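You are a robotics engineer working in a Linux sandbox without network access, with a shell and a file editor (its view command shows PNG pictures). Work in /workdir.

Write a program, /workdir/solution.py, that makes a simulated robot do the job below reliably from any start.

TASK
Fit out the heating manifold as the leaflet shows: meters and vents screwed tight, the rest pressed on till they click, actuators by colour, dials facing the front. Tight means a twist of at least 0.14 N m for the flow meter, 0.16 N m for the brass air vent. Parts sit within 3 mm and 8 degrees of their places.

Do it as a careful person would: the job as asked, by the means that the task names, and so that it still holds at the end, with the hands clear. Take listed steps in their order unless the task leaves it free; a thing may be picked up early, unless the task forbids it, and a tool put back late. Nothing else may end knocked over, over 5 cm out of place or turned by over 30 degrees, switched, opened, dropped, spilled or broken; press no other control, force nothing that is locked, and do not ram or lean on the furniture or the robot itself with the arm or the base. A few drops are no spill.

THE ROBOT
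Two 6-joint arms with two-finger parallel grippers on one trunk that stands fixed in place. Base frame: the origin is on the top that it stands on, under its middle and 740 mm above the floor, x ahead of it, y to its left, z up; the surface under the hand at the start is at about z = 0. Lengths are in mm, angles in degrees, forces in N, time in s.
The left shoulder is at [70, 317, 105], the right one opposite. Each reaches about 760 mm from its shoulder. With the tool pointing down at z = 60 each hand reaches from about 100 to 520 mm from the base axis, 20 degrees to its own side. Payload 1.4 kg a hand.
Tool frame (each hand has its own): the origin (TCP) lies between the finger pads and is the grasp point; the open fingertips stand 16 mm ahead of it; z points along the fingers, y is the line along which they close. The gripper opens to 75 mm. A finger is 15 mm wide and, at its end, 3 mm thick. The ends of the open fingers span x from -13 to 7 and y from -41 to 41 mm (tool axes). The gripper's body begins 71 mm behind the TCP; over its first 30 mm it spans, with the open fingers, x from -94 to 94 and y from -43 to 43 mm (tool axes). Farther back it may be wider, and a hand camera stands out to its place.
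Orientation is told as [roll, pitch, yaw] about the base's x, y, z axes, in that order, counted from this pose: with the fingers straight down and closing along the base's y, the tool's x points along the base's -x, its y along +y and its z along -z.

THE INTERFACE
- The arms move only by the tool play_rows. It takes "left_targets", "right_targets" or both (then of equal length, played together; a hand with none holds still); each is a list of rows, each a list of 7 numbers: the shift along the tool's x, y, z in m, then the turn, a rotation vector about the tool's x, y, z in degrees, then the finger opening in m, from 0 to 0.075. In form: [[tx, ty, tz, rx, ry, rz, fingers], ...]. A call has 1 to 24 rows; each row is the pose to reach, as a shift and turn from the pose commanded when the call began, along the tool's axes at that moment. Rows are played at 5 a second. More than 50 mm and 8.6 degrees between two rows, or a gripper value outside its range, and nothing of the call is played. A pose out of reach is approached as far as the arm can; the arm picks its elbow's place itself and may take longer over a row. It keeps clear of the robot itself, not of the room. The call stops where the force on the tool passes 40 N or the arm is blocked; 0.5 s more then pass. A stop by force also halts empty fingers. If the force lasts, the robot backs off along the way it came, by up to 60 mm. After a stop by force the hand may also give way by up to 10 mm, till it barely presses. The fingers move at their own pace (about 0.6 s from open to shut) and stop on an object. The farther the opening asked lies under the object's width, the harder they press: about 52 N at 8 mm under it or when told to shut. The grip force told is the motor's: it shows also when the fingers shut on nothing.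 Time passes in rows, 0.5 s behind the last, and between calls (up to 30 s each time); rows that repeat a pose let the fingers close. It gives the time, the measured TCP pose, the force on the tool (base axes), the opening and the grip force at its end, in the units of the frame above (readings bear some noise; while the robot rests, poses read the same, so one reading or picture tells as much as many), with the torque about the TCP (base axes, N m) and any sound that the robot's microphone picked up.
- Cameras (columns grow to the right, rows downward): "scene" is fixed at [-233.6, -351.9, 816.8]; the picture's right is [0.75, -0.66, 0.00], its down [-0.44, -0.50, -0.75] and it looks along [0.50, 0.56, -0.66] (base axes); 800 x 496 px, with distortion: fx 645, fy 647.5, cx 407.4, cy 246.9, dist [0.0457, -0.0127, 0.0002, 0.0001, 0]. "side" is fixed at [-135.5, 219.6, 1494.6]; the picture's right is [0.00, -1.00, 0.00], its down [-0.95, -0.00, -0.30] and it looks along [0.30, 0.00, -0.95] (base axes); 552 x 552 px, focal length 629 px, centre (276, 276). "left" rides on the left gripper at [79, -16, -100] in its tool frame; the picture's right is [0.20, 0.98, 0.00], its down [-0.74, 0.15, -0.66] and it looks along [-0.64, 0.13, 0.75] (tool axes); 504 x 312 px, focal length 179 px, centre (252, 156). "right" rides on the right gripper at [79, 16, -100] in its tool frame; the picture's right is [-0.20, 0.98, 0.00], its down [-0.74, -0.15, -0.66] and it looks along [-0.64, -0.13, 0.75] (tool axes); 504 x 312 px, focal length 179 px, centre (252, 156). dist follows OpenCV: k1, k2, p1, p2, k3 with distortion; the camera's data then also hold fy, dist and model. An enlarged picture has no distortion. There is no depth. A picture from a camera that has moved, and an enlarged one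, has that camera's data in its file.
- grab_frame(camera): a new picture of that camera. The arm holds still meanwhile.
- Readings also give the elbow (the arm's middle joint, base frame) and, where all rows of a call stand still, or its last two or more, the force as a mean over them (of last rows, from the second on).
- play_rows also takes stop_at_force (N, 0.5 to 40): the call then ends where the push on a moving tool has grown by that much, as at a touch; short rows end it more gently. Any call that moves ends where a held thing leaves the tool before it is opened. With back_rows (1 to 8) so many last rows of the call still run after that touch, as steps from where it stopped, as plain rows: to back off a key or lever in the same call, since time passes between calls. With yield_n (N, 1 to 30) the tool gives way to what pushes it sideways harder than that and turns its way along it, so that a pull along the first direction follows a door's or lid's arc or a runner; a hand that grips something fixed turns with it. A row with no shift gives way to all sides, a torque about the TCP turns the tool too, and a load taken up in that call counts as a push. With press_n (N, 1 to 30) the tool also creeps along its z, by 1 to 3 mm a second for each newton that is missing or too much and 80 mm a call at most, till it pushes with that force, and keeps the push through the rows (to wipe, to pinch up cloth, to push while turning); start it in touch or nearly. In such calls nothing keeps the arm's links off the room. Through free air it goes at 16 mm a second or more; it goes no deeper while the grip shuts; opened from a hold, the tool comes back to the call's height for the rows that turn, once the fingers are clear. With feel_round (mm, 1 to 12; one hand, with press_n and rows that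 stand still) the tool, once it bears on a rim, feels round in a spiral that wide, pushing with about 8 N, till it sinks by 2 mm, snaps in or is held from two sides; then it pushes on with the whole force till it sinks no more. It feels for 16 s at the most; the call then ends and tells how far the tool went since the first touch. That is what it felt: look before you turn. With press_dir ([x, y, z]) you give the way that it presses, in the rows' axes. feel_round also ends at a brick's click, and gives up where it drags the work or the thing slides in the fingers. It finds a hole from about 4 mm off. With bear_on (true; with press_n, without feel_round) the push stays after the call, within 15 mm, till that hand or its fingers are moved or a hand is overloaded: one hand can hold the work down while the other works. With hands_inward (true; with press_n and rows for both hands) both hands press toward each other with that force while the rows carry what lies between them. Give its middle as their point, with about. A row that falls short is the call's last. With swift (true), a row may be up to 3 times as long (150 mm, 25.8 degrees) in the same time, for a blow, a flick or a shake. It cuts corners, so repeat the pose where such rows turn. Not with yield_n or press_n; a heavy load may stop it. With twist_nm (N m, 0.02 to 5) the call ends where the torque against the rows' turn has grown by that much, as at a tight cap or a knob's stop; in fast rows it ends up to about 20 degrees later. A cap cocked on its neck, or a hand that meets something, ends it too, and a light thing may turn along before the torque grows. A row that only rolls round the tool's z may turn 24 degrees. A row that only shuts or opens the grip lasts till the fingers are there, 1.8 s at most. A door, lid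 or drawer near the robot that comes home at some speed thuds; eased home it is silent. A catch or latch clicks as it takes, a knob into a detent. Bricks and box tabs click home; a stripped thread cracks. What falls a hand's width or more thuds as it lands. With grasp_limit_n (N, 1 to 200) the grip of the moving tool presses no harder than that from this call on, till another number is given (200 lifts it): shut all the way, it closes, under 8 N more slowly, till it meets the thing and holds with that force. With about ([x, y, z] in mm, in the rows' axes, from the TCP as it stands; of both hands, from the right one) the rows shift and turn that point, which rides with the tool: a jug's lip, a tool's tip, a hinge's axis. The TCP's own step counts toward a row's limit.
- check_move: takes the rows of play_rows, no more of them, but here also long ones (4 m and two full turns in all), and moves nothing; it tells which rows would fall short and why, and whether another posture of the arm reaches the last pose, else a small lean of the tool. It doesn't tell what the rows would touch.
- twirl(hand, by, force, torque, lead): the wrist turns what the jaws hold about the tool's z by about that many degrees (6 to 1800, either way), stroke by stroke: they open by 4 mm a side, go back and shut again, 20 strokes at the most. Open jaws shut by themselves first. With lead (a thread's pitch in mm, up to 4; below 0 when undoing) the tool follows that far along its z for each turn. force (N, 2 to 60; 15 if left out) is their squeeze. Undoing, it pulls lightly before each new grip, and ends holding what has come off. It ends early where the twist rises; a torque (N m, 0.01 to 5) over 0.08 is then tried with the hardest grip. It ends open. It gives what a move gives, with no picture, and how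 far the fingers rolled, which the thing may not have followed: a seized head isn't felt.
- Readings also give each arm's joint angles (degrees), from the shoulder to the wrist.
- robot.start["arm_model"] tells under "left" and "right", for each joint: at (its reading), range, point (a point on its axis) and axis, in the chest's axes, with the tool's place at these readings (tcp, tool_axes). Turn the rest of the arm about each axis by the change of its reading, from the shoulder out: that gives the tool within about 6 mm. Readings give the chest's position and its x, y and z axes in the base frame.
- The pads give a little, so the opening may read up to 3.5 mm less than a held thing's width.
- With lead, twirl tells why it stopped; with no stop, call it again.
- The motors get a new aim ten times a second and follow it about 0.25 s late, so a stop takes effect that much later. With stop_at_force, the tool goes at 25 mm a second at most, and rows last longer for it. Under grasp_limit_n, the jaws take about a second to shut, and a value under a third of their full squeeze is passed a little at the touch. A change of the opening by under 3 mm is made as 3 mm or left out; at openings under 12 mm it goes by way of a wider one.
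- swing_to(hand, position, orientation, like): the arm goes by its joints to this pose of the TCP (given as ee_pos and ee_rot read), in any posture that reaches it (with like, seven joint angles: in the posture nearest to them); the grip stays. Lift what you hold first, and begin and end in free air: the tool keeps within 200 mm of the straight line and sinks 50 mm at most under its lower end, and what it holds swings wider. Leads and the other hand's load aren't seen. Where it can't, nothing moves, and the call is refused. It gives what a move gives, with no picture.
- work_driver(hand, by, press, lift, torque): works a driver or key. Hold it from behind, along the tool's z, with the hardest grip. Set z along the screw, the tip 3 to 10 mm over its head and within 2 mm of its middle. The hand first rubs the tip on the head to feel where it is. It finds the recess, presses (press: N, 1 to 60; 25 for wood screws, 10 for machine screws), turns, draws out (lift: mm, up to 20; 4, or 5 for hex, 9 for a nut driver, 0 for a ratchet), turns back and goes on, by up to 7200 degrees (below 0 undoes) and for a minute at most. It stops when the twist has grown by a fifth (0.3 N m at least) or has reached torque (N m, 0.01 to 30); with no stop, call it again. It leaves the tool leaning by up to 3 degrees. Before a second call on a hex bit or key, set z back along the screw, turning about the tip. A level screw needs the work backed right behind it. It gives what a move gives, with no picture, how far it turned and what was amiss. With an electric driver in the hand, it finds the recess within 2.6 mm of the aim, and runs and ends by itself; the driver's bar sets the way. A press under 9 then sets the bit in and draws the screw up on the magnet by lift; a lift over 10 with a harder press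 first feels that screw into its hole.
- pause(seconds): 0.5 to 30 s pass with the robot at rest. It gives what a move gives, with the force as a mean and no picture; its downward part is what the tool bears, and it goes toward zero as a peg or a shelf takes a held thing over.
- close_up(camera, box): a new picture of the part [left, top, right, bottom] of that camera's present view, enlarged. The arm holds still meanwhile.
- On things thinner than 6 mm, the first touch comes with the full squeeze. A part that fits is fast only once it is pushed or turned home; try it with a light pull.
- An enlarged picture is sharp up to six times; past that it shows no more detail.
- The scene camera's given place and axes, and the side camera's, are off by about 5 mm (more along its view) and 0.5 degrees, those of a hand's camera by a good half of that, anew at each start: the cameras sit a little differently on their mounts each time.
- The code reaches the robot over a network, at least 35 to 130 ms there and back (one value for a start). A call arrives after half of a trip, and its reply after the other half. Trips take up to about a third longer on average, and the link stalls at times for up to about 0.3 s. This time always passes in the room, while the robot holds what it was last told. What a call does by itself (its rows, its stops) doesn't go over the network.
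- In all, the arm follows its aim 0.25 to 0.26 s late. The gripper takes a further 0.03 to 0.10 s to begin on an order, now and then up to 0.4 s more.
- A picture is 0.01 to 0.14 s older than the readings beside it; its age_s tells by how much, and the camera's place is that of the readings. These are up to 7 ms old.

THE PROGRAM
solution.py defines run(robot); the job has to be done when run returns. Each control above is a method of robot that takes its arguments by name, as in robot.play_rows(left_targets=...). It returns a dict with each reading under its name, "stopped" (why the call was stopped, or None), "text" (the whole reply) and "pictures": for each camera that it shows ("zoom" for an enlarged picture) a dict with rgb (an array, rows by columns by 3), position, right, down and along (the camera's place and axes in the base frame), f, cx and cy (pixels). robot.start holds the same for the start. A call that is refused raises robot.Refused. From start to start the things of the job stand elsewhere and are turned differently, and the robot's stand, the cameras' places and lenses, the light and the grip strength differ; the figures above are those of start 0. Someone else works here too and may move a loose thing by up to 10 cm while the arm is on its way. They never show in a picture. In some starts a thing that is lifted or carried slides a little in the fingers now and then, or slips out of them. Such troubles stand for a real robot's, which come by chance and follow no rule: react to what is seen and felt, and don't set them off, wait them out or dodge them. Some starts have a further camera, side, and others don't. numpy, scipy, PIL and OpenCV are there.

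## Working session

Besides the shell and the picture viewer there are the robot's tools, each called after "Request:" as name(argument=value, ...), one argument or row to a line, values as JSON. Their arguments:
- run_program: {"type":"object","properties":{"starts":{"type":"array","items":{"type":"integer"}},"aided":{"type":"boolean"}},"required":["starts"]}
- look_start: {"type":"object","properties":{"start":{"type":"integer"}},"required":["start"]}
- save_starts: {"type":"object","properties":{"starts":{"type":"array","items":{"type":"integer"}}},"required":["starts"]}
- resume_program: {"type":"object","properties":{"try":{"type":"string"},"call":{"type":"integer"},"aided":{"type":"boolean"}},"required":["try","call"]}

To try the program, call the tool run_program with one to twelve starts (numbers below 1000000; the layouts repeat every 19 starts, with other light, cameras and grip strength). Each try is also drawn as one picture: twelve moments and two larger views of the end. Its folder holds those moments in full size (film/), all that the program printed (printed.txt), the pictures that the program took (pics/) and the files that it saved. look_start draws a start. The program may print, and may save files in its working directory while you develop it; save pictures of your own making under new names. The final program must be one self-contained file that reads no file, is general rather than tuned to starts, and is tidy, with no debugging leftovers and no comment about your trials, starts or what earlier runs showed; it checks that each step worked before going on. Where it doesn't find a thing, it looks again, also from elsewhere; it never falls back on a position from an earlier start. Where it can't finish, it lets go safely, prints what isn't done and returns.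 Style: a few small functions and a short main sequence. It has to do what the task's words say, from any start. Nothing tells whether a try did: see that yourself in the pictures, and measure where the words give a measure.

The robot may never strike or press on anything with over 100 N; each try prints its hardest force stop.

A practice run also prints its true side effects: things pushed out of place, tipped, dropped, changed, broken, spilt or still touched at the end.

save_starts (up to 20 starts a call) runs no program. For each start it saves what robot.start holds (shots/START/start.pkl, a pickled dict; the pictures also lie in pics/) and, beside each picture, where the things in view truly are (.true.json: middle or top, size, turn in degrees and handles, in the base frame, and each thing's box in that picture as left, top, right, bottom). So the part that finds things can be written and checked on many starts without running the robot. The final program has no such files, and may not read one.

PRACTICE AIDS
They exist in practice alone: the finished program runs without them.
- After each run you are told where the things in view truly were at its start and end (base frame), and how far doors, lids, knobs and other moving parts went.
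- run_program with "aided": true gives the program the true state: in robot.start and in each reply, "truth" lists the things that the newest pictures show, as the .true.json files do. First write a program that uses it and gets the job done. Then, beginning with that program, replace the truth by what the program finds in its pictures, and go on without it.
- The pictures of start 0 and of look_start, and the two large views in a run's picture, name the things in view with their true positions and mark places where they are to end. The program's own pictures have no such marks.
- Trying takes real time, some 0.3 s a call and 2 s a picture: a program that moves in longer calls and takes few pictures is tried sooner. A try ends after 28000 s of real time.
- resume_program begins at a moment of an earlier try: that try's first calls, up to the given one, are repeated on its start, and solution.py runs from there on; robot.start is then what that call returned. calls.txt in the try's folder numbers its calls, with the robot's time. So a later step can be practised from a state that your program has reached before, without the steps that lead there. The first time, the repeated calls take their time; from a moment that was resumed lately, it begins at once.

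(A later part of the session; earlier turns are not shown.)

```bash
cd /workdir; cat src/h_work.py
```

```text
from g_plan import *
# ---------------------------------------------------------------- looking closely


def about(point, T):
    """The motion T as made about a point."""
    return shift(*point) @ T @ shift(*-point)


def any_pose(arm, part, starts, offsets, spread, things=()):
    """Like refine, for a part in close pictures, from poses that differ widely; each is tried at some offsets."""
    whole, trial, tries = arm.look(), Thing(part.lifted_solids if part is arm.held else part.solids), []
    for trial.T in starts:
        scores = rate_poses(whole, trial, offsets @ trial.T, 2, whole.gripper, 3)
        tries.append((scores.max(), offsets[scores.argmax()] @ trial.T))
    tries = [part.T] + [T for _, T in sorted(tries, key=lambda t: -t[0])[:400] if has_room(part, T, things)][:30]
    view, others, fits = arm.zoom(apply(np.array(tries), part.points).reshape(-1, 3)), [*things, *whole.gripper], []
    for trial.T in tries:
        trial.T, support = refine([view], trial, [5, 4, 3, 2, 1.5, 1, 0.7], spread, others)
        fits.append((support * len(outline(trial, view.T[:3, 3], 2, others)[0]) ** 0.5, trial.T, support))
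    snap("any " + part.name, view, [Thing(trial.solids, max(fits, key=lambda fit: fit[0])[1])], others)  # DBG
    return max(fits, key=lambda fit: fit[0])[1:]


def tumbled(part):
    """A part turned in all ways, with the middle of its bulk at the origin."""
    return pose(Rotation.random(2500 if part.kind == "dial" else 400, random_state=0).as_matrix()) @ shift(*-part.bulk)


def stem_rate(view, dial, T, others):
    """How well a view bears out a dial's stem alone, as its round head fits at any turn."""
    return refine([view], Thing(dial.solids[3:], T), [1, 0.7], [0.5] * 6, [Thing(dial.solids[:3], T), *others], step=1)[1]


def loose_fits(bench, arm, part, whole):
    """Fits of a loose part to close pictures, with the support that each has to spare: first as it was,
    then in any of its rests, then leaning in any way."""
    things, seen = bench.visible(part), Thing(part.solids, part.T)
    others = [*things, *whole.gripper]
    turn = 0 if all_round(part, part.T) else 180 if part.kind == "dial" and abs(part.T[2, 0]) > 0.9 else 20
    x, y, yaw = grid(range(-12, 13, 2), range(-12, 13, 2), range(-turn, turn + 1, 5))
    poses = shift(x, y) @ about(apply(part.T, part.bulk), rz(yaw)) @ part.T
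    seen.T = poses[(rate_poses(whole, seen, poses, 2, others, 3) - np.hypot(x, y) / 400 - 0.02 * (abs(yaw) > 20)).argmax()]
    view = arm.zoom(seen.corners())
    T, support = refine([view], seen, [4, 3, 2, 1, 0.7], [4, 4, 2.5, 0.3, 0.3, 8], others)
    log("  stem rate", *[stem_rate(view, part, T @ about(part.bulk, rx(a)), others) for a in (0, 25, -25, 60)]) if part.kind == "dial" else 0  # DBG
    snap("inspect " + part.name, view, [Thing(part.solids, T)], others)  # DBG
    yield T, support - (0.3 if racked(part.T) else 0.4)
    resting = np.concatenate([rz(np.arange(0, 360, 6)) @ T @ shift(*-part.bulk) for T in RESTS[part.kind]])
    place, offsets = apply(part.T, part.bulk), shift(*grid(*[np.arange(-38.5, 39, 3.5)] * 2))
    for turns, tilt in () if racked(part.T) else ((resting, 0.3), (tumbled(part), 12)):
        heights = -apply(turns, part.points)[..., 2].min(1)
        x, y = (place + np.outer(heights - place[2], unit(whole.T[:3, 3] - place)))[:, :2].T
        T, support = any_pose(arm, part, shift(x, y, heights) @ turns, offsets, [4, 4, 3, tilt, tilt, 12], things)
        yield T, support - 0.5


def coloured_like(bench, view, part, T):
    """Of the loose parts of a part's kind, the one whose colour a view shows at a pose."""
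    twins = [twin for twin in bench.parts if twin.kind == part.kind and not twin.seated]
    others = [thing for thing in bench.visible(part) if thing not in twins or norm(thing.T[:3, 3] - T[:3, 3]) > 30]
    gains = [colour_evidence(view, Thing(twin.solids, T), others)[0] + 15 * (twin is part) for twin in twins]
    log("  colours", *[f"{t.colour}{'*' * (t is part)} {g:.0f}" for t, g in zip(twins, gains)]) if part.colour else 0  # DBG
    return twins[np.argmax(gains)]


def inspect(bench, arm, part):
    """Fits a loose part's pose to close pictures, and tells whether it has hardly changed.

    If they don't show the part, it is lost; once it is found again, a poorer fit will do.
    """
    whole, likeness = arm.look(), []
    for T, spare in loose_fits(bench, arm, part, whole):
        likeness.append(np.divide(*colour_evidence(whole, Thing(part.solids, T), bench.visible(part))))
        moved, turned = norm(apply(T, part.middle) - part.centre()), norm(to_twist(T @ inv(part.T))[3:])
        log("  inspect", part.name, spare, likeness[-1], apply(T, part.middle) - part.centre(), to_twist(T @ inv(part.T))[3:])  # DBG
        if spare + 0.1 * part.doubted > 0 and (likeness[-1] > 0 or racked(T) or spare > 0.15 and moved < 20):
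            twin = coloured_like(bench, whole, part, T)
            twin.T, twin.doubted = T, False
            if twin is not part:
                break
            return moved < 9 and turned < 13
        if len(likeness) == 2 and max(likeness) < 0:
            break
    raise Lost(f"the {part.name} is not where it was")


def see_held(arm):
    """Fits the held part's pose in the fingers to close pictures."""
    part, tool = arm.held, arm.tool()
    others, whole = [arm.gripper()], arm.look()
    x, z, pitch = grid(range(-8, 9, 2), range(-8, 13, 2), range(-28, 29, 4))
    poses = tool @ shift(x, 0, z) @ about(np.array([0, 0, 6.0]), ry(pitch)) @ arm.hold
    rates = rate_poses(whole, Thing(part.lifted_solids, part.T), poses, 1.5, others, 3) - np.sqrt(x ** 2 + z ** 2 + pitch ** 2 / 4) / 120
    guesses = np.array([part.T, poses[np.where(pitch == 0, rates, -9).argmax()], poses[rates.argmax()]])
    view = arm.zoom(apply(guesses, part.points).reshape(-1, 3))
    fits = [refine([view], Thing(part.lifted_solids, T), [3, 2, 1, 0.7], [2, 1.5, 2, 1.5, 4, 1.5], others, tool) for T in guesses]
    T, support = max(fits, key=lambda fit: fit[1] - angle_between(fit[0][:3, 2], part.T[:3, 2]) / 100)
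    log("  held", support, to_twist(inv(tool) @ T @ inv(arm.hold)), "of", *[f[1] for f in fits], pitch[rates.argmax()])  # DBG
    log("  stem rate", *[stem_rate(view, part, T @ about(part.bulk, rx(a)), others) for a in (0, 25, -25, 60)]) if part.kind == "dial" else 0  # DBG
    snap("held " + part.name, view, [Thing(part.lifted_solids, T)], others)  # DBG
    if support > 0.35:
        part.T, arm.hold = T, inv(tool) @ T
    elif not arm.grasp.by_wall:
        x, z = grid(*[range(-12, 13, 3)] * 2)
        starts = shift(*apply(part.T, part.bulk)) @ tumbled(part)
        T, support = any_pose(arm, part, starts, tool @ shift(x, 0, z) @ inv(tool), [4, 4, 4, 12, 12, 12])
        log("  held anyhow", support, to_twist(inv(tool) @ T @ inv(arm.hold)))  # DBG
        if support > 0.6:
            part.T, arm.hold = T, inv(tool) @ T
            raise Setback(f"the {part.name} has turned in the fingers")


def see_seat(bench, arm, seat):
    """Corrects the arm's place by close pictures of the manifold round a seat."""
    views = [arm.zoom(seat[:3, 3] + box((-50, 0, 50), (-70, 0, 70), (-15, 25)), 0), arm.look()]
    others = [arm.gripper(), *(part for part in bench.parts if part.seated or part is arm.held)]
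    T, support = refine(views, bench.manifold, [5, 3, 2, 1, 0.7], [4, 4, 4, 0.4, 0.4, 0.4], others)
    log("  seat", support, apply(T @ inv(bench.manifold.T), seat[:3, 3]) - seat[:3, 3])  # DBG
    snap("seat", views[0], [Thing(bench.manifold.solids, T)], others)  # DBG
    if support < 0.4:
        raise Setback("the manifold is not seen well")
    arm.local = bench.manifold.T @ inv(T) @ arm.local
    arm.take(arm.reply)


def look_at(bench, part, sides=(UP,)):
    """Takes a hand camera to where it sees a part closely from one of some sides; gives that arm."""
    point, choices = apply(part.T, part.bulk), []
    for arm in bench.arms:
        pool = bench.lookouts(arm)
        eyes, distance = arm.camera(pool)[:, :3, 3], in_sight(arm, pool, point + box(*[(-20, 20)] * 3)).mean(1)
        _, free = cast([*bench.visible(part), *POSTS], point, eyes)
        worth = np.exp(12 * (unit(eyes - point) @ unit(np.array(sides)).T).max(1)) / np.maximum(distance, 150) * np.where(free > distance, 1, 0.1)
        choices.append((worth.max(), arm, pool[worth.argmax()]))
    worth, arm, q = max(choices, key=lambda choice: choice[0])
    if not worth:
        raise Setback(f"the {part.name} can't be seen")
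    bench.travel(arm, q)
    return arm


def see_stem(bench, dial):
    """Looks from the side at a dial that leans on something, as it hides its stem from above."""
    arm = look_at(bench, dial, [0.8 * UP + side * dial.T[:3, 0] for side in (1, -1)])
    roll, pitch = grid(range(-30, 31, 3), (-8, 0, 8))
    starts = dial.T @ about(dial.bulk, rx(roll) @ ry(pitch))
    T, support = any_pose(arm, dial, starts, shift(*grid(*[range(-9, 10, 3)] * 2)), [4, 4, 3, 8, 8, 8], bench.visible(dial))
    log("  stem", support, to_twist(shift(*-dial.bulk) @ inv(dial.T) @ T @ shift(*dial.bulk)), "lean", angle_between(T[:3, 2], UP))  # DBG
    if support > 0.45:
        dial.T = T


def search(bench, part, near):
    """Looks for a part and its neighbours round a place, then all over the bench, and has a close look at what is like it."""
    for arm in bench.arms:
        arm.grip(75)
    x, y = np.mgrid[-160:161:20, -160:161:20]
    views, part.T, part.doubted = [], None, False
    for points, most, count in ((np.dstack([x + near[0], y + near[1], 0 * x + 10]), 4, 2), (cells(bench, 10, 12), 14, 8)):
        tour(bench, points, views, most, 1)
        locate_anew(bench, views, points)
        part.T = None
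        found = sightings(bench, views, cache(partial(top_view, bench, views)), part, 4 + count)
        for _, part.T in sorted(found, key=lambda entry: -entry[0])[:count]:
            log("  maybe", part.name, part.centre().round(), _)  # DBG
            with suppress(Setback):
                inspect(bench, look_at(bench, part), part)
                part.doubted = True
                return
        part.T = None


# ---------------------------------------------------------------- moving the parts


class Lost(Setback):
    """The part in work is not where it was thought to be."""


def close_on(arm, part, grasp, T):
    """Brings the open fingers round a part along the tool, and grips it."""
    back = max(BACK, lift_of(part, part.T) - 15)
    arm.way_out = T @ shift(z=-back)
    arm.settle(T @ shift(z=12 - back), arm.way_out, 1.2)
    arm.line(T, 4)
    log("   at", to_twist(inv(T) @ arm.tool()))  # DBG
    if (inv(T) @ arm.tool())[2, 3] < -9:
        raise (Setback if part.seated else Lost)("the fingers are held up")
    arm.grip(0)
    log("  grip", arm.width, "for", grasp.width, arm.reply[arm.name + "_grasp_force"])  # DBG
    if not -6 < arm.width - grasp.width < 3:
        raise (Setback if part.seated and arm.width > 5 else Lost)(f"the fingers missed the {part.name}")
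    arm.held, arm.hold, arm.grasp, arm.taken_at = part, inv(T) @ part.T, grasp, T


def release(arm):
    """Lets go of the held part where it is and takes the fingers away."""
    part, arm.held = arm.held, None
    T = arm.tool()
    arm.grip(opening_for(arm.grasp.width, part.T))
    arm.way_out = T @ shift(z=-max(BACK, lift_of(part, part.T) - 15))
    arm.withdraw()


def pick(bench, part, arm, grasp, T):
    tool = inv(part.T) @ T
    arm.grip(roomy_opening(bench, arm, part, grasp, T))
    bench.travel(arm, arm.reaching(T @ shift(z=-BACK - 5)))
    if not inspect(bench, arm, part):
        return
    T, lift = part.T @ tool, lift_of(part, part.T)
    close_on(arm, part, grasp, T)
    arm.way_out = shift(z=lift) @ T if lift else arm.way_out
    arm.withdraw()


def shove(bench, part, arm, T, move):
    """Shoves a part over the table with the shut fingers, which press a little if they are set on its top."""
    bench.bad_poses.append(T)
    arm.grip(0, 10)
    bench.travel(arm, arm.reaching(T @ shift(z=-BACK)))
    before, on_top = part.centre(), apply(T, (0, 0, 16))[2] > part.centre()[2]
    if not inspect(bench, arm, part):
        return bench.bad_poses.pop()
    T = shift(*(part.centre() - before)) @ T
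    arm.way_out = T @ shift(z=-BACK)
    arm.settle(T @ shift(z=-8), T @ shift(z=-22), 1.5)
    arm.line(shift(z=-6 * on_top) @ T, 3)
    start = apply(arm.tool(), arm.point())
    for beyond, depth in ((0, 6), (15, 5), (30, 4)):
        arm.line(shift(*beyond * unit(move[:2, 3]), -depth * on_top) @ move @ T, 4)
        gone = apply(arm.tool(), arm.point()) - start
        log("  dragged", gone, "for", move[:3, 3], "z", arm.tool()[2, 3] - T[2, 3], "top" if on_top else "push", arm.reply[arm.name + "_ft_force"])  # DBG
        if norm(gone[:2] - move[:2, 3]) < 13:
            break
    part.T, arm.lead = shift(*0.85 * gone[:2]) @ part.T, np.zeros(6)
    arm.play([arm.q])
    arm.way_out = shift(z=8) @ arm.tool() @ shift(z=-BACK)
    arm.withdraw()
    inspect(bench, arm, part)


def set_down(bench, arm, P):
    part, T = arm.held, P @ inv(arm.hold)
    bench.bad_poses.append(T)
    bench.travel(arm, arm.reaching(T @ shift(z=-BACK)))
    see_held(arm)
    T = P @ inv(arm.hold)
    arm.way_out = T @ shift(z=-BACK)
    arm.settle(shift(z=10) @ T, shift(z=22) @ T, 2)
    arm.line(shift(z=-2.5) @ T, 3)
    log("  down", to_twist(inv(P) @ part.T))  # DBG
    if height(part, P) > 9:
        raise Setback(f"something lies under the {part.name}")
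    bench.bad_poses.pop()
    part.T = shift(*(part.T - P)[:2, 3]) @ P
    release(arm)


def put_back(bench, arm):
    """Leaves the held part where it was taken."""
    T = shift(z=3) @ arm.taken_at
    above = shift(z=25) @ T if racked(T @ arm.hold) else T @ shift(z=-BACK)
    bench.travel(arm, arm.reaching(above))
    arm.settle(between(above, T, 10)[0], above, 2)
    arm.line(T, 3)
    arm.held.T = arm.taken_at @ inv(arm.grasp.tool)
    release(arm)


def height(part, seat):
    return part.T[2, 3] - seat[2, 3]


def on_axis(part, seat, rise=0):
    """The pose of a part at a height over its seat, with the turn that it has."""
    return shift(z=rise) @ seat @ rz(heading((inv(seat) @ part.T)[:3, 0]))


def press(arm, seat, forces):
    """Presses the held part down with each force in turn for as long as it sinks, till it clicks."""
    part, lead = arm.held, arm.lead
    T = on_axis(part, seat) @ inv(arm.hold)
    for force in forces:
        before = np.inf
        while not arm.clicked() and -8 < height(part, seat) < before - 3:
            before, arm.lead = height(part, seat), lead + arm.strain(force)
            arm.line(shift(z=before - 5) @ T, 3)
            log("   push", force, (part.T - seat)[:3, 3], arm.reply[arm.name + "_ft_force"])  # DBG
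    arm.lead = lead
    arm.line(shift(z=height(part, seat)) @ T, 4)


def put_on(bench, arm, seat):
    """Lines the held part up over its seat and lowers it till it is engaged."""
    part, edges = arm.held, EDGES[arm.held.kind]

    def above(rise):
        return shift(z=rise) @ seat @ inv(arm.hold)

    bench.bad_poses.append(above(0))
    bench.travel(arm, arm.reaching(above(lift_of(part, seat)), arm.point()))
    for nudge in (0, 1, -1, 2, -2):
        arm.way_out = above(lift_of(part, seat))
        arm.settle(above(edges[0] + 10), above(edges[0] + 22), 8)
        arm.lead = arm.aim - arm.q
        see_seat(bench, arm, seat)
        see_held(arm)
        aside = shift(*nudge * 1.2 * unit((arm.camera() - seat)[:2, 3]))
        for edge in edges:
            arm.settle(aside @ above(edge + 4), aside @ above(edge + 16), 0.6)
            arm.line(aside @ above(edge - 10), 3)
            log("  lowered", (part.T - seat)[:3, 3], "tilt", angle_between(part.T[:3, 2], UP), arm.reply[arm.name + "_ft_force"])  # DBG
            if height(part, seat) > edge - 4:
                break
        if part.kind in THREADED:
            part.seated = thread_caught(bench, arm, seat)
        else:
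            press(arm, seat, (0, 4, 7))
            log("  rests", (part.T - seat)[:3, 3])  # DBG
            part.seated = arm.clicked() or -4 < height(part, seat) < edges[-1] - 3.2
        if part.seated:
            return bench.bad_poses.clear()
        arm.withdraw()
    raise Setback(f"the {part.name} does not go on")


# ---------------------------------------------------------------- fastening

TIGHT, TURNING_GRIP = 0.22, dict(meter=44, vent=25)


def free_arc(bench, arm, seat):
    """How far the hand can turn the held part on its seat, either way from where it is."""
    grasp = Grasp(inv(arm.hold), arm.grasp.width)
    free = eases(bench, arm, arm.held, [on_axis(arm.held, seat)], [grasp], lifted=False)[0, 0]
    free = free > min(3, free[0] - 1)
    return [15 * sign * np.argmin(np.r_[free[::sign][sign > 0:][:12], False]) for sign in (1, -1)]


def swivel(arm, seat, T, start, end, **options):
    """Takes the tool along an arc about a seat's axis; the angles count from the pose T."""
    angles = np.linspace(start, end, int(abs(end - start) / 7) + 2)[1:]
    return arm.follow(about(seat[:3, 3], rz(angles)) @ T, **options)


def thread_caught(bench, arm, seat):
    """Gives a lowered part its first turn, and tries it with a light pull."""
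    part = arm.held
    swivel(arm, seat, arm.tool(arm.aim - arm.lead), 0, max(free_arc(bench, arm, seat)[1], -120))
    T, before = on_axis(part, seat, EDGES[part.kind][0]) @ inv(arm.hold), height(part, seat)
    log("  turned", (part.T - seat)[:3, 3], arm.reply[arm.name + "_wrist_torque"])  # DBG
    arm.way_out = shift(z=25) @ T
    arm.line(shift(z=14) @ T, 3)
    caught = height(part, seat) - before < 3.5
    log("  pulled", height(part, seat) - before, arm.reply[arm.name + "_ft_force"])  # DBG
    if caught:
        arm.line(T, 4)
    return caught


def regrasp(bench, part, seat):
    """Grips a part that is on its seat from above."""
    grasps = [grasp for grasp in GRASPS[part.kind] if grasp.steep and not grasp.cost]
    ease = np.array([eases(bench, arm, part, [part.T], grasps, lifted=False)[0] for arm in bench.arms])
    k, g, spin = np.unravel_index(ease.argmax(), ease.shape)
    take_seated(bench, bench.arms[k], part, grasps[g], part.T @ spins(part)[spin] @ grasps[g].tool)
    return bench.arms[k]


def take_seated(bench, arm, part, grasp, T):
    bench.bad_poses.append(T)
    arm.grip(roomy_opening(bench, arm, part, grasp, T))
    bench.travel(arm, arm.reaching(T @ shift(z=-max(BACK, lift_of(part, part.T) - 15))))
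    see_seat(bench, arm, part.T)
    close_on(arm, part, grasp, T)
    bench.bad_poses.pop()


def tighten(bench, arm, seat):
    """Screws the held part down, stroke by stroke, till two strokes running end at the twist that makes it tight."""
    part, angle, stops = arm.held, 0, 0
    start, end = free_arc(bench, arm, seat)
    start, end = min(start, max(end, -60) + 135), max(end, min(start, 60) - 135)
    T = on_axis(part, seat, 4) @ inv(arm.hold)
    log("  arc", start, end)  # DBG
    for _ in range(2400 // max(start - end, 30)):
        arm.held = None
        arm.grip(arm.grasp.width + 10)
        swivel(arm, seat, T, angle, start)
        log("   back", to_twist(inv(about(seat[:3, 3], rz(start)) @ T) @ arm.tool()))  # DBG
        arm.grip(0, TURNING_GRIP[part.kind])
        if arm.width < arm.grasp.width - 6:
            raise Lost(f"the {part.name} has left its port")
        arm.held = part
        stops = stops + 1 if swivel(arm, seat, T, start, end, twist_nm=TIGHT) else 0
        angle = heading((arm.tool() @ inv(T))[:3, 0])
        log("   stroke", _, stops, angle, arm.width, arm.reply[arm.name + "_wrist_torque"], arm.reply[arm.name + "_ft_force"])  # DBG
        if stops == 2:
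            return
    raise Setback(f"the {part.name} does not get tight")


def turn_dial(bench, part, seat):
    """Turns a dial in its socket till it is as the seat has it; gives the arm that holds it then."""
    grasps = [grasp for grasp in GRASPS["dial"] if grasp.tool[2, 2] < -0.7 and not grasp.cost]
    by_faces = np.array([[grasp.width < 20] for grasp in grasps])
    for attempt in range(4):
        yaw, tries = heading((inv(seat) @ part.T)[:3, 0]), []
        for arm, end in product(bench.arms, (-yaw, 360 * np.sign(yaw) - yaw)):
            angles = np.linspace(0, end, 25)
            ease = np.minimum.accumulate(eases(bench, arm, part, part.T @ rz(angles), grasps, lifted=False))
            worth = np.minimum(ease, 5) * 100 + ease * 3 + 30 * by_faces - abs(end - angles)[:, None, None] - abs(end) / 20
            worth[-1] += 40 + 100 * attempt
            k, g, spin = np.unravel_index(worth.argmax(), worth.shape)
            tries.append((worth.max(), arm, grasps[g], spins(part)[spin], angles[k], k == 24))
        _, arm, grasp, spin, angle, arrived = max(tries, key=lambda t: t[0])
        log("  turn dial", yaw, angle, _, GRASPS["dial"].index(grasp))  # DBG
        T = part.T @ spin @ grasp.tool
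        take_seated(bench, arm, part, grasp, T)
        swivel(arm, seat, T, 0, angle, twist_nm=0.3)
        log("  turned", to_twist(inv(seat) @ part.T))  # DBG
        if arrived:
            return arm
        leave_seated(arm, seat)
    raise Setback("the dial can't be turned to the front")


def leave_seated(arm, seat):
    part = arm.held
    part.T = on_axis(part, seat, np.clip(height(part, seat), 0, 8))
    release(arm)


def fasten(bench, part, seat):
    """Screws or presses home a part that is on its seat."""
    arm = next((arm for arm in bench.arms if arm.held), None)
    if arm and (part.kind == "dial" or not (arm.grasp.steep or arm.clicked())):
        arm = leave_seated(arm, seat)
    arm = arm or (turn_dial(bench, part, seat) if part.kind == "dial" else regrasp(bench, part, seat))
    if part.kind in THREADED:
        tighten(bench, arm, seat)
    else:
        press(arm, seat, (10, 17, 23, 28, 32))
    leave_seated(arm, seat)
    if part.kind == "dial" and not faces_front(bench, part, seat):
        raise Setback("the dial does not face the front")
    if stands_high(bench, arm, part, seat) if part.kind in THREADED else not arm.clicked():
        raise Setback(f"the {part.name} is not home")
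    part.T, part.fitted = on_axis(part, seat), True


def stands_high(bench, arm, part, seat):
    """Whether a close picture shows a part well above its seat."""
    see_seat(bench, arm, seat)
    part.T = on_axis(part, seat)
    view, others = arm.zoom(part.corners()), [*bench.visible(part), arm.gripper()]
    T, support = refine([view], part, [4, 3, 2, 1, 0.7], [0.7, 0.7, 4, 1, 1, 6], others)
    log("  check", part.name, support, to_twist(inv(seat) @ T))  # DBG
    snap("check " + part.name, view, [Thing(part.solids, T)], others)  # DBG
    return support > 0.55 and T[2, 3] - seat[2, 3] > 3.5


def faces_front(bench, dial, seat):
    """Looks at a dial in its socket from the front, and tells whether its printed side is turned straight there."""
    arm = look_at(bench, dial, [2 * UP - seat[:3, 0]])
    see_seat(bench, arm, seat)
    view, others, level = arm.zoom(dial.corners(), 16), [bench.manifold, arm.gripper()], shift(z=height(dial, seat)) @ seat
    T, support = max((refine([view], Thing(dial.solids, level @ rz(yaw)), [4, 3, 2, 1, 0.7], [1, 1, 4, 1, 1, 15], others)
                      for yaw in range(-80, 81, 20)), key=lambda fit: fit[1])
    y, z = np.mgrid[-12:12:0.4, 39:63:0.4]
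    grey = sample(view.smooth, view.project(apply(T, np.dstack([0 * y - 7, y, z])))).mean(-1)
    printed, yaw = np.mean(grey < 0.8 * cv2.GaussianBlur(grey, (0, 0), 4)) > 0.015, heading((inv(seat) @ T)[:3, 0])
    log("  check dial", support, to_twist(inv(seat) @ T), "thought", heading((inv(seat) @ dial.T)[:3, 0]), "print", 100 * np.mean(grey < 0.8 * cv2.GaussianBlur(grey, (0, 0), 4)), "eye", apply(inv(seat), arm.camera()[:3, 3]).round() - (0, 0, 51))  # DBG
    snap("check dial", view, [Thing(dial.solids, T)], others)  # DBG
    dial.T = level @ rz(yaw + 180 * (abs(yaw) < 25 and not printed))
    return printed and abs(yaw) < 4.5


# ---------------------------------------------------------------- the job


def seats(bench):
    """What goes where, in the leaflet's order."""
    front, rear = (bench.manifold.T @ bar for bar in BARS)
    return ([("meter", front @ shift(0, y, 86)) for y in PORTS]
            + [("collar", front @ shift(0, y, 83.2)) for y in PORTS]
            + [("vent", bar @ shift(0, VENT_Y, 86)) for bar in (front, rear)]
            + [(f"{colour} actuator", rear @ shift(0, y, 88.6)) for y, colour in zip(PORTS, bench.zones)]
            + [(f"{colour} handle", bar @ shift(0, VALVE_Y, 90.7) @ rz(90)) for colour, bar in (("blue", rear), ("red", front))]
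            + [("dial", bar @ shift(0, DIAL_Y, 84.5)) for bar in (rear, front)])


def fetch(bench, part, seat):
    """Picks a part up, or first shoves it into the open."""
    if part.kind == "dial" and part.T[2, 2] > 0.7:
        see_stem(bench, part)
    ease, *plan = plan_pick(bench, part, seat)
    log(" pick", part.name, part.centre(), ease, plan[0].name, GRASPS[part.kind].index(plan[1]))  # DBG
    if ease < max(4 - 0.6 * len(bench.bad_poses), -1) and not lift_of(part, part.T):
        shove_ease, *shove_plan = plan_shove(bench, part)
        log(" drag", shove_ease)  # DBG
        if shove_ease > (-20 if ease < -1 else ease + 1):
            return shove(bench, part, *shove_plan)
    if ease < -1:
        raise Lost(f"the {part.name} is out of reach")
    bench.bad_poses.append(plan[-1])
    pick(bench, part, *plan)
    bench.bad_poses.pop()


def deliver(bench, arm, seat):
    """Takes the held part to its seat, or to a place where it can be gripped better."""
    see_held(arm)
    takes = np.array([[20 if other is arm else -99] for other in bench.arms])
    ease, _, _, P = route(bench, arm.held, seat, [Grasp(inv(arm.hold), arm.grasp.width)], takes)
    log(" deliver", ease, P[:3, 3])  # DBG
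    if ease < -2:
        put_back(bench, arm)
        raise Setback("the part sits badly in the fingers")
    (put_on if P[2, 3] > 75 else set_down)(bench, arm, P)


def recover(bench, part, seat, trouble):
    """Frees the hands after a setback, and looks for the part if it is lost."""
    lost = isinstance(trouble, Lost)
    for arm in bench.arms:
        with suppress(Setback):
            if arm.held and (arm.width < arm.grasp.width - 6 or "left the tool" in str(trouble)):
                arm.held, lost = None, True
            if arm.held and part.seated:
                leave_seated(arm, seat)
            if not arm.held and arm.way_out is not None and arm.opening < 1 < arm.width:
                arm.grip(min(arm.width + 12, 75))
            arm.withdraw()
    if lost:
        part.seated = False
        log("  lost at", None if part.T is None else part.centre().round())  # DBG
        with suppress(Setback):
            search(bench, part, seat[:3, 3] if part.T is None else part.centre())


def install(bench, name, seat):
    """Gets one part onto its seat and fast; tells whether that worked."""
    spare = [part for part in bench.parts if part.name == name and not part.fitted]
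    part, setbacks = max(spare, key=lambda part: -99 if part.T is None else pick_ease(bench, part, part.T)), 0
    part = next((p for p in spare if p.seated or any(a.held is p for a in bench.arms)), part)  # DBG
    log("==", name)  # DBG
    bench.sounds.clear()
    for _ in range(30):
        holder = next((arm for arm in bench.arms if arm.held), None)
        keep(name, bench)  # DBG
        try:
            if part.T is None:
                raise Lost(f"the {name} has not been seen")
            elif part.seated:
                fasten(bench, part, seat)
                return True
            elif holder:
                deliver(bench, holder, seat)
            else:
                fetch(bench, part, seat)
        except Setback as trouble:
            log("!! SETBACK", trouble)  # DBG
            recover(bench, part, seat, trouble)
            setbacks += 1
            if setbacks > 10 or STATE.get('armed') is not None and setbacks > 4:  # DBG
                break  # DBG
            if setbacks > 10:
                break
    return False


def clear_hands(bench):
    """Leaves the hands empty and out of the way."""
    for arm in bench.arms:
        with suppress(Setback):
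            if arm.held:
                put_back(bench, arm)
    for arm in bench.arms:
        with suppress(Setback):
            bench.park(arm)


def run(robot):
    bench = Bench(robot)
    try:
        survey(bench)
    except Setback as trouble:
        print(f"Nothing is fitted: {trouble}.")
        return
    todo = seats(bench)
    while todo and install(bench, *todo[0]):
        del todo[0]
    clear_hands(bench)
    print(f"Not fitted: {', '.join(name for name, _ in todo)}." if todo else "All parts are fitted.")
```

```bash
cd /workdir; cat src/f_find.py
```

```text
from e_bench import *
# ---------------------------------------------------------------- finding the parts

CELL = 3
RESTS = dict(meter=[ry(92), shift(z=18)], vent=[ry(87), shift(z=19)], collar=[shift(), ry(90)],
             actuator=[shift(), ry(90), ry(180)], handle=[rx(90), shift(), rx(180)], dial=[ry(-90), shift()])
# The paints by which a part is spotted (None is its own colour, "mirror" any grey), and how far up its axis they lie.
MARKS = dict(meter={"glass": 60}, vent={"brass": 40}, collar={"red": 11}, actuator={None: 44, "mirror": 14},
             handle={None: 12}, dial={"mirror": 51})


def rests(part):
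    """The poses in which a part can stand or lie (meters and vents stand in the rack), its middle over the origin."""
    return [shift(*-apply(T, part.middle)[:2], T[2, 3] - apply(T, part.points)[:, 2].min()) @ T for T in RESTS[part.kind]]


def all_round(part, T):
    """Whether a part looks the same however it is turned about the vertical."""
    return part.kind not in ("handle", "dial") and abs(T[2, 2]) > 0.9


def cells(bench, height, every=1):
    """A level sheet of points over the bench."""
    x, y = np.mgrid[-340:425:CELL * every, -640:660:CELL * every]
    return apply(bench.manifold.T, np.dstack([x, y, np.full(x.shape, height)]))


def screens(bench):
    return [thing for thing in (bench.manifold, bench.leaflet, *POSTS) if thing.T is not None]


def top_view(bench, views, height):
    """How the tone of each cell differs from that of its surroundings, merged from the views."""
    points = cells(bench, height)
    total, weight = np.zeros(points.shape), np.zeros(points.shape[:2])
    for view in views:
        worth = view.worth(points, screens(bench))
        total, weight = total + worth[..., None] * np.log(sample(view.smooth, view.project(points)) + 6), weight + worth
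    seen = weight > 0.003
    merged = np.exp(total / np.maximum(weight, 1e-9)[..., None]) - 6
    merged[~seen] = np.median(merged[seen], axis=0) if seen.any() else PAINTS["table"]
    return (tone(merged) - tone(cv2.medianBlur(merged.clip(0, 255).astype(np.uint8), 41))) * seen[..., None]


def resemblance(change, tones, mirror):
    """How much better these tones explain a change of tone than the bare table does, and the most that they could."""
    expected = tones - TONES["table"]
    if mirror:
        change, expected = (v - 0.85 * v.mean(-1, keepdims=True) for v in (change, expected))
    return norm(change, axis=-1) - norm(change - expected, axis=-1), norm(expected, axis=-1)


def patches(change, paint):
    """How clearly each cell of a top view lies in a patch of this paint."""
    gained, most = resemblance(change, TONES[paint], paint == "mirror")
    return cv2.GaussianBlur(np.maximum(gained / most, -0.3).astype(np.float32), (0, 0), 5 / CELL)


def peaks(points, match):
    top = (match == cv2.dilate(match, np.ones((13, 13)))) & (match > 0.05)
    return points[top][np.argsort(-match[top])]


def best_views(views, point, things, count):
    around = point + box((-28, 0, 28), (-28, 0, 28), (5,))[None]
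    worth = np.array([view.worth(around, things)[0] for view in views])
    worth = np.minimum(worth.max(1), 0.6) * (worth > 0).mean(1) ** 5
    return [views[k] for k in np.argsort(-worth)[:count] if worth[k] > 0.15 * worth.max()]


def colour_evidence(view, thing, others):
    """How much better a thing explains the colours in a view than the bare bench does, and the most that it could."""
    middle, across = thing.centre(), view.T[:3, :2].T
    points = middle + grid(*[np.linspace(-1.4, 1.4, 32) * thing.radius] * 2).T @ across
    points = points[view.shows(view.project(points))]
    first, _ = cast([thing, *others, *view.gripper], view.T[:3, 3], points)
    own = np.array([solid in thing.solids for solid in first], bool)
    if not own.any() or all(first):
        return 0.0, 1e-6
    tones = sample(view.tones(1), view.project(points)[None])[0]
    change = tones[own] - np.median(tones[~first.astype(bool)], axis=0)
    paints = [solid.paint for solid in first[own]]
    evidence = resemblance(change, np.array([TONES[paint] for paint in paints]), "mirror" in paints)
    return np.sum(evidence, axis=1) * (thing.radius * 2.8 / 31) ** 2


def racked(T):
    return 12 < T[2, 3] < 30 and T[2, 2] > 0.9


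def has_room(part, T, others):
    return clearance(others, balls_at(shift(z=10 * racked(T)) @ T, part.balls)[None])[0] > -7


def fit_at(views, part, rest, mark, place, others):
    """The best pose of a part that rests with a mark near a place, and how well the views bear it out."""
    trial, tries = Thing(part.solids), []
    x, y = grid(*[range(-15, 16, 3)] * 2)
    for yaw in [0] if all_round(part, rest) else range(0, 360, 20):
        turned = rz(yaw) @ rest
        trial.T = shift(*(place - apply(turned, (0, 0, mark)))[:2]) @ turned
        poses = shift(x, y) @ trial.T
        scores = sum(rate_poses(view, trial, poses, 2) for view in views[:3])
        if has_room(part, poses[scores.argmax()], others):
            tries.append((scores.max(), poses[scores.argmax()]))
    found = [(None, 0, 0, 0)]
    for _, trial.T in sorted(tries, key=lambda t: -t[0])[:3]:
        trial.T, _ = refine(views, trial, [5, 4, 3], [6, 6, 1, 0.2, 0.2, 12], others, step=3)
        found.append((trial.T, *judge(views, trial, others)))
    return max(found, key=lambda f: f[1] * f[3])


def judge(views, thing, others):
    """How well views bear a thing out: edges, likeness of the colours and the weight of that evidence."""
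    x, y = grid(*[(-4, -2, 0, 2, 4)] * 2)
    poses, edges, colours = shift(x, y) @ thing.T, [], []
    for view in views:
        scores = rate_poses(view, thing, poses, 1.5, [*others, *view.gripper], 3)
        edges.append(scores.max())
        colours.append(colour_evidence(view, Thing(thing.solids, poses[scores.argmax()]), others))
    gained, most = np.mean(colours, axis=0)
    return np.mean(edges), gained / most, gained


def likely_places(bench, top, part, rest, others, count):
    """A part's marks, and where they may be if it rests so: over the rack's holes, or where a top view has their paint."""
    for paint, mark in MARKS[part.kind].items():
        height = apply(rest, (0, 0, mark))[2]
        if racked(rest):
            places = apply(bench.rack.T, np.insert(RACK_HOLES[part.kind], 2, height, axis=1))
        else:
            height = 15 * round((height + 4) / 15)
            places = peaks(cells(bench, height), patches(top(height), paint or part.colour))
        free = (clearance(others, np.insert(places, 3, 0, axis=1)[:, None]) > 4) & (places[:, 0] > -20)
        yield from ((mark, place) for place in places[free][:count])


def sightings(bench, views, top, part, count):
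    """Poses that a part may have, each with the weight of the evidence for it."""
    found, others = [], bench.visible() + POSTS
    for rest in rests(part):
        for mark, place in likely_places(bench, top, part, rest, others + STAND, count):
            near = best_views(views, place, screens(bench), 4)
            if near:
                T, edges, likeness, weight = fit_at(near, part, rest, mark, place, others)
                log(f"    {part.name} {place.round()} {edges:.2f} {likeness:.2f} {weight:.0f}")  # DBG
                if racked(rest) and edges > 0.35:
                    found.append((edges * max(weight, 200), T))
                elif edges > 0.3 and edges * likeness > (0.05 if part.kind in RACK_HOLES else 0.12):
                    rare = T[2, 2] < -0.9 or part.kind == "dial" and T[2, 2] > 0.9
                    found.append((edges * weight * (0.4 if rare else 1), T))
    return found


def locate(bench, views):
    """Gives a place to each part without one that the views show."""
    top = cache(partial(top_view, bench, views))
    for greys in (False, True, True):
        missing = [part for part in bench.parts if part.T is None and (greys or part.kind != "dial")]
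        found = [(weight, name, T) for name, part in {part.name: part for part in missing}.items()
                 for weight, T in sightings(bench, views, top, part, 4 + sum(p.name == name for p in missing))]
        for weight, name, T in sorted(found, key=lambda entry: -entry[0]):
            part = next((part for part in missing if part.name == name and part.T is None), None)
            if part and has_room(part, T, bench.visible()):
                part.T = T
                log("  found", name, part.centre().round(), weight)  # DBG


def locate_anew(bench, views, points):
    """Finds the parts that lay among some points of the table afresh; one that is not seen keeps its place if that is free."""
    before = {part: part.T for part in bench.parts if part.T is not None and not (part.seated or racked(part.T))
              and norm(points - part.centre(), axis=-1).min() < 40}
    for part in before:
        part.T = None
    locate(bench, views)
    for (part, T), twin in product(before.items(), bench.parts):
        if twin.name == part.name and twin.T is None and has_room(twin, T, bench.visible()):
            twin.T = T


def find_leaflet(bench):
    leaflet, middle = bench.leaflet, bench.manifold.T @ shift(210, -330)
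    leaflet.T = middle
    views = best_views(bench.views, middle[:3, 3], [bench.manifold], 5)
    x, y, yaw = grid(range(-60, 61, 5), range(-150, 151, 5), range(-14, 15, 2))
    poses = middle @ shift(x, y) @ rz(yaw)
    scores = sum(rate_poses(view, leaflet, poses, 3, [bench.manifold, *view.gripper], 8) for view in views)
    leaflet.T = poses[scores.argmax()]
    log("leaflet", scores.max() / len(views), to_twist(inv(bench.manifold.T) @ leaflet.T))  # DBG


def find_rack(bench):
    """Finds the rack by the meters and vents that stand in it."""
    points, top = cells(bench, 60), top_view(bench, bench.views, 60)
    match = dict(meter=patches(top, "glass"), vent=patches(top, "brass"))
    anchors = peaks(points, match["meter"])[:12]
    k, x, y, yaw = grid(range(len(anchors)), (-4, 0, 4), (-4, 0, 4), range(-60, 61, 2))
    poses = shift(*anchors[k.astype(int), :2].T) @ shift(x, y) @ rz(yaw) @ shift(64)
    scores = 0
    for kind, holes in RACK_HOLES.items():
        at = apply(inv(bench.manifold.T) @ poses, np.insert(holes, 2, 0, axis=1))
        corner = apply(inv(bench.manifold.T), points[0, 0])
        scores = scores + sample(match[kind], (at - corner)[..., 1::-1] / CELL + 0.5).clip(-0.1, 0.4).sum(1)
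    stock = {part: shift(*hole) @ rests(part)[1] for kind, holes in RACK_HOLES.items()
             for part, hole in zip((part for part in bench.parts if part.kind == kind), holes)}
    full = Thing(RACK + [Solid(s.paint, apply(T, s.points)) for part, T in stock.items() for s in part.solids],
                 poses[scores.argmax()])
    views = best_views(bench.views, full.centre(), screens(bench), 5)
    bench.rack.T, _ = refine(views, full, [8, 6, 5, 4, 3], [6, 6, 0.5, 0.1, 0.1, 5], [bench.manifold], step=3)
    log("rack", scores.max(), _, to_twist(inv(bench.manifold.T) @ bench.rack.T))  # DBG
    for part, T in stock.items():
        part.T = bench.rack.T @ T


def tour(bench, points, views, most, enough=0.25):
    """Adds pictures to the views till a sheet of points has been seen well enough."""
    seen = sum((view.worth(points, screens(bench)) for view in views), np.zeros(points.shape[:2]))
    for arm in sorted(bench.arms, key=lambda arm: norm(points.mean((0, 1)) - arm.foot[:3, 3])):
        pool, flat = bench.lookouts(arm), points.reshape(-1, 3)
        gains = np.vstack([steepness(arm.camera(some)[:, 2, 3:] - flat[:, 2], in_sight(arm, some, flat)).astype(np.float32)
                           for some in np.array_split(pool, 16)])
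        gains *= (norm(flat - arm.foot[:3, 3], axis=1) < 700) & (flat[:, 0] > 0)
        novelty = np.ones(len(pool))
        for _ in range(most):
            worth = (1 - np.exp(-gains / 0.25)) @ np.exp(-seen.ravel() / enough) / len(flat) * novelty
            if worth.max() < 0.006:
                break
            novelty = np.minimum(novelty, unlike(pool, pool[worth.argmax()]) / 60)
            with suppress(Setback):
                bench.travel(arm, pool[worth.argmax()])
                views.append(arm.look())
                seen += views[-1].worth(points, screens(bench))
        bench.park(arm)


def read_labels(bench):
    """The colours of the rear bar's labels, from left to right."""
    spots = apply(bench.manifold.T @ BARS[1], np.array([box((-19.2,), (y - 17, y, y + 17), (57, 73)) for y in PORTS])[:, :, None])
    changes = np.zeros((4, 3))
    for view in bench.views:
        flat = spots.reshape(-1, 3)
        _, depth = cast([bench.manifold, *view.gripper], view.T[:3, 3], flat)
        clear = (depth > norm(flat - view.T[:3, 3], axis=1) - 1) & view.shows(view.project(flat))
        if clear.all() and view.T[0, 3] < flat[0, 0] - 60:
            tones = np.median(sample(view.tones(1), view.project(flat).reshape(4, -1, 2)), axis=1)
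            changes += tones - tones.mean(0)
    return max(permutations(ZONES), key=lambda order: (changes * [TONES[colour] for colour in order]).sum())


def survey(bench):
    """Learns where everything is."""
    for _ in range(3):
        find_manifold(bench)
        bench.views = []
        for arm in bench.arms:
            bench.park(arm)
        if all(calibrate(bench, arm) for arm in bench.arms):
            break
    else:
        raise Setback("the manifold was not found")
    for enough in (0.25, 1):
        tour(bench, cells(bench, 10, 12), bench.views, 12, enough)
        for part in bench.parts:
            part.T = None
        find_leaflet(bench)
        find_rack(bench)
        locate(bench, bench.views)
        if all(part.T is not None for part in bench.parts):
            break
    bench.zones = read_labels(bench)
    bench.manifold = Thing(bench.manifold.solids + label_solids(bench.zones), bench.manifold.T)
    bench.unexplored = []
```

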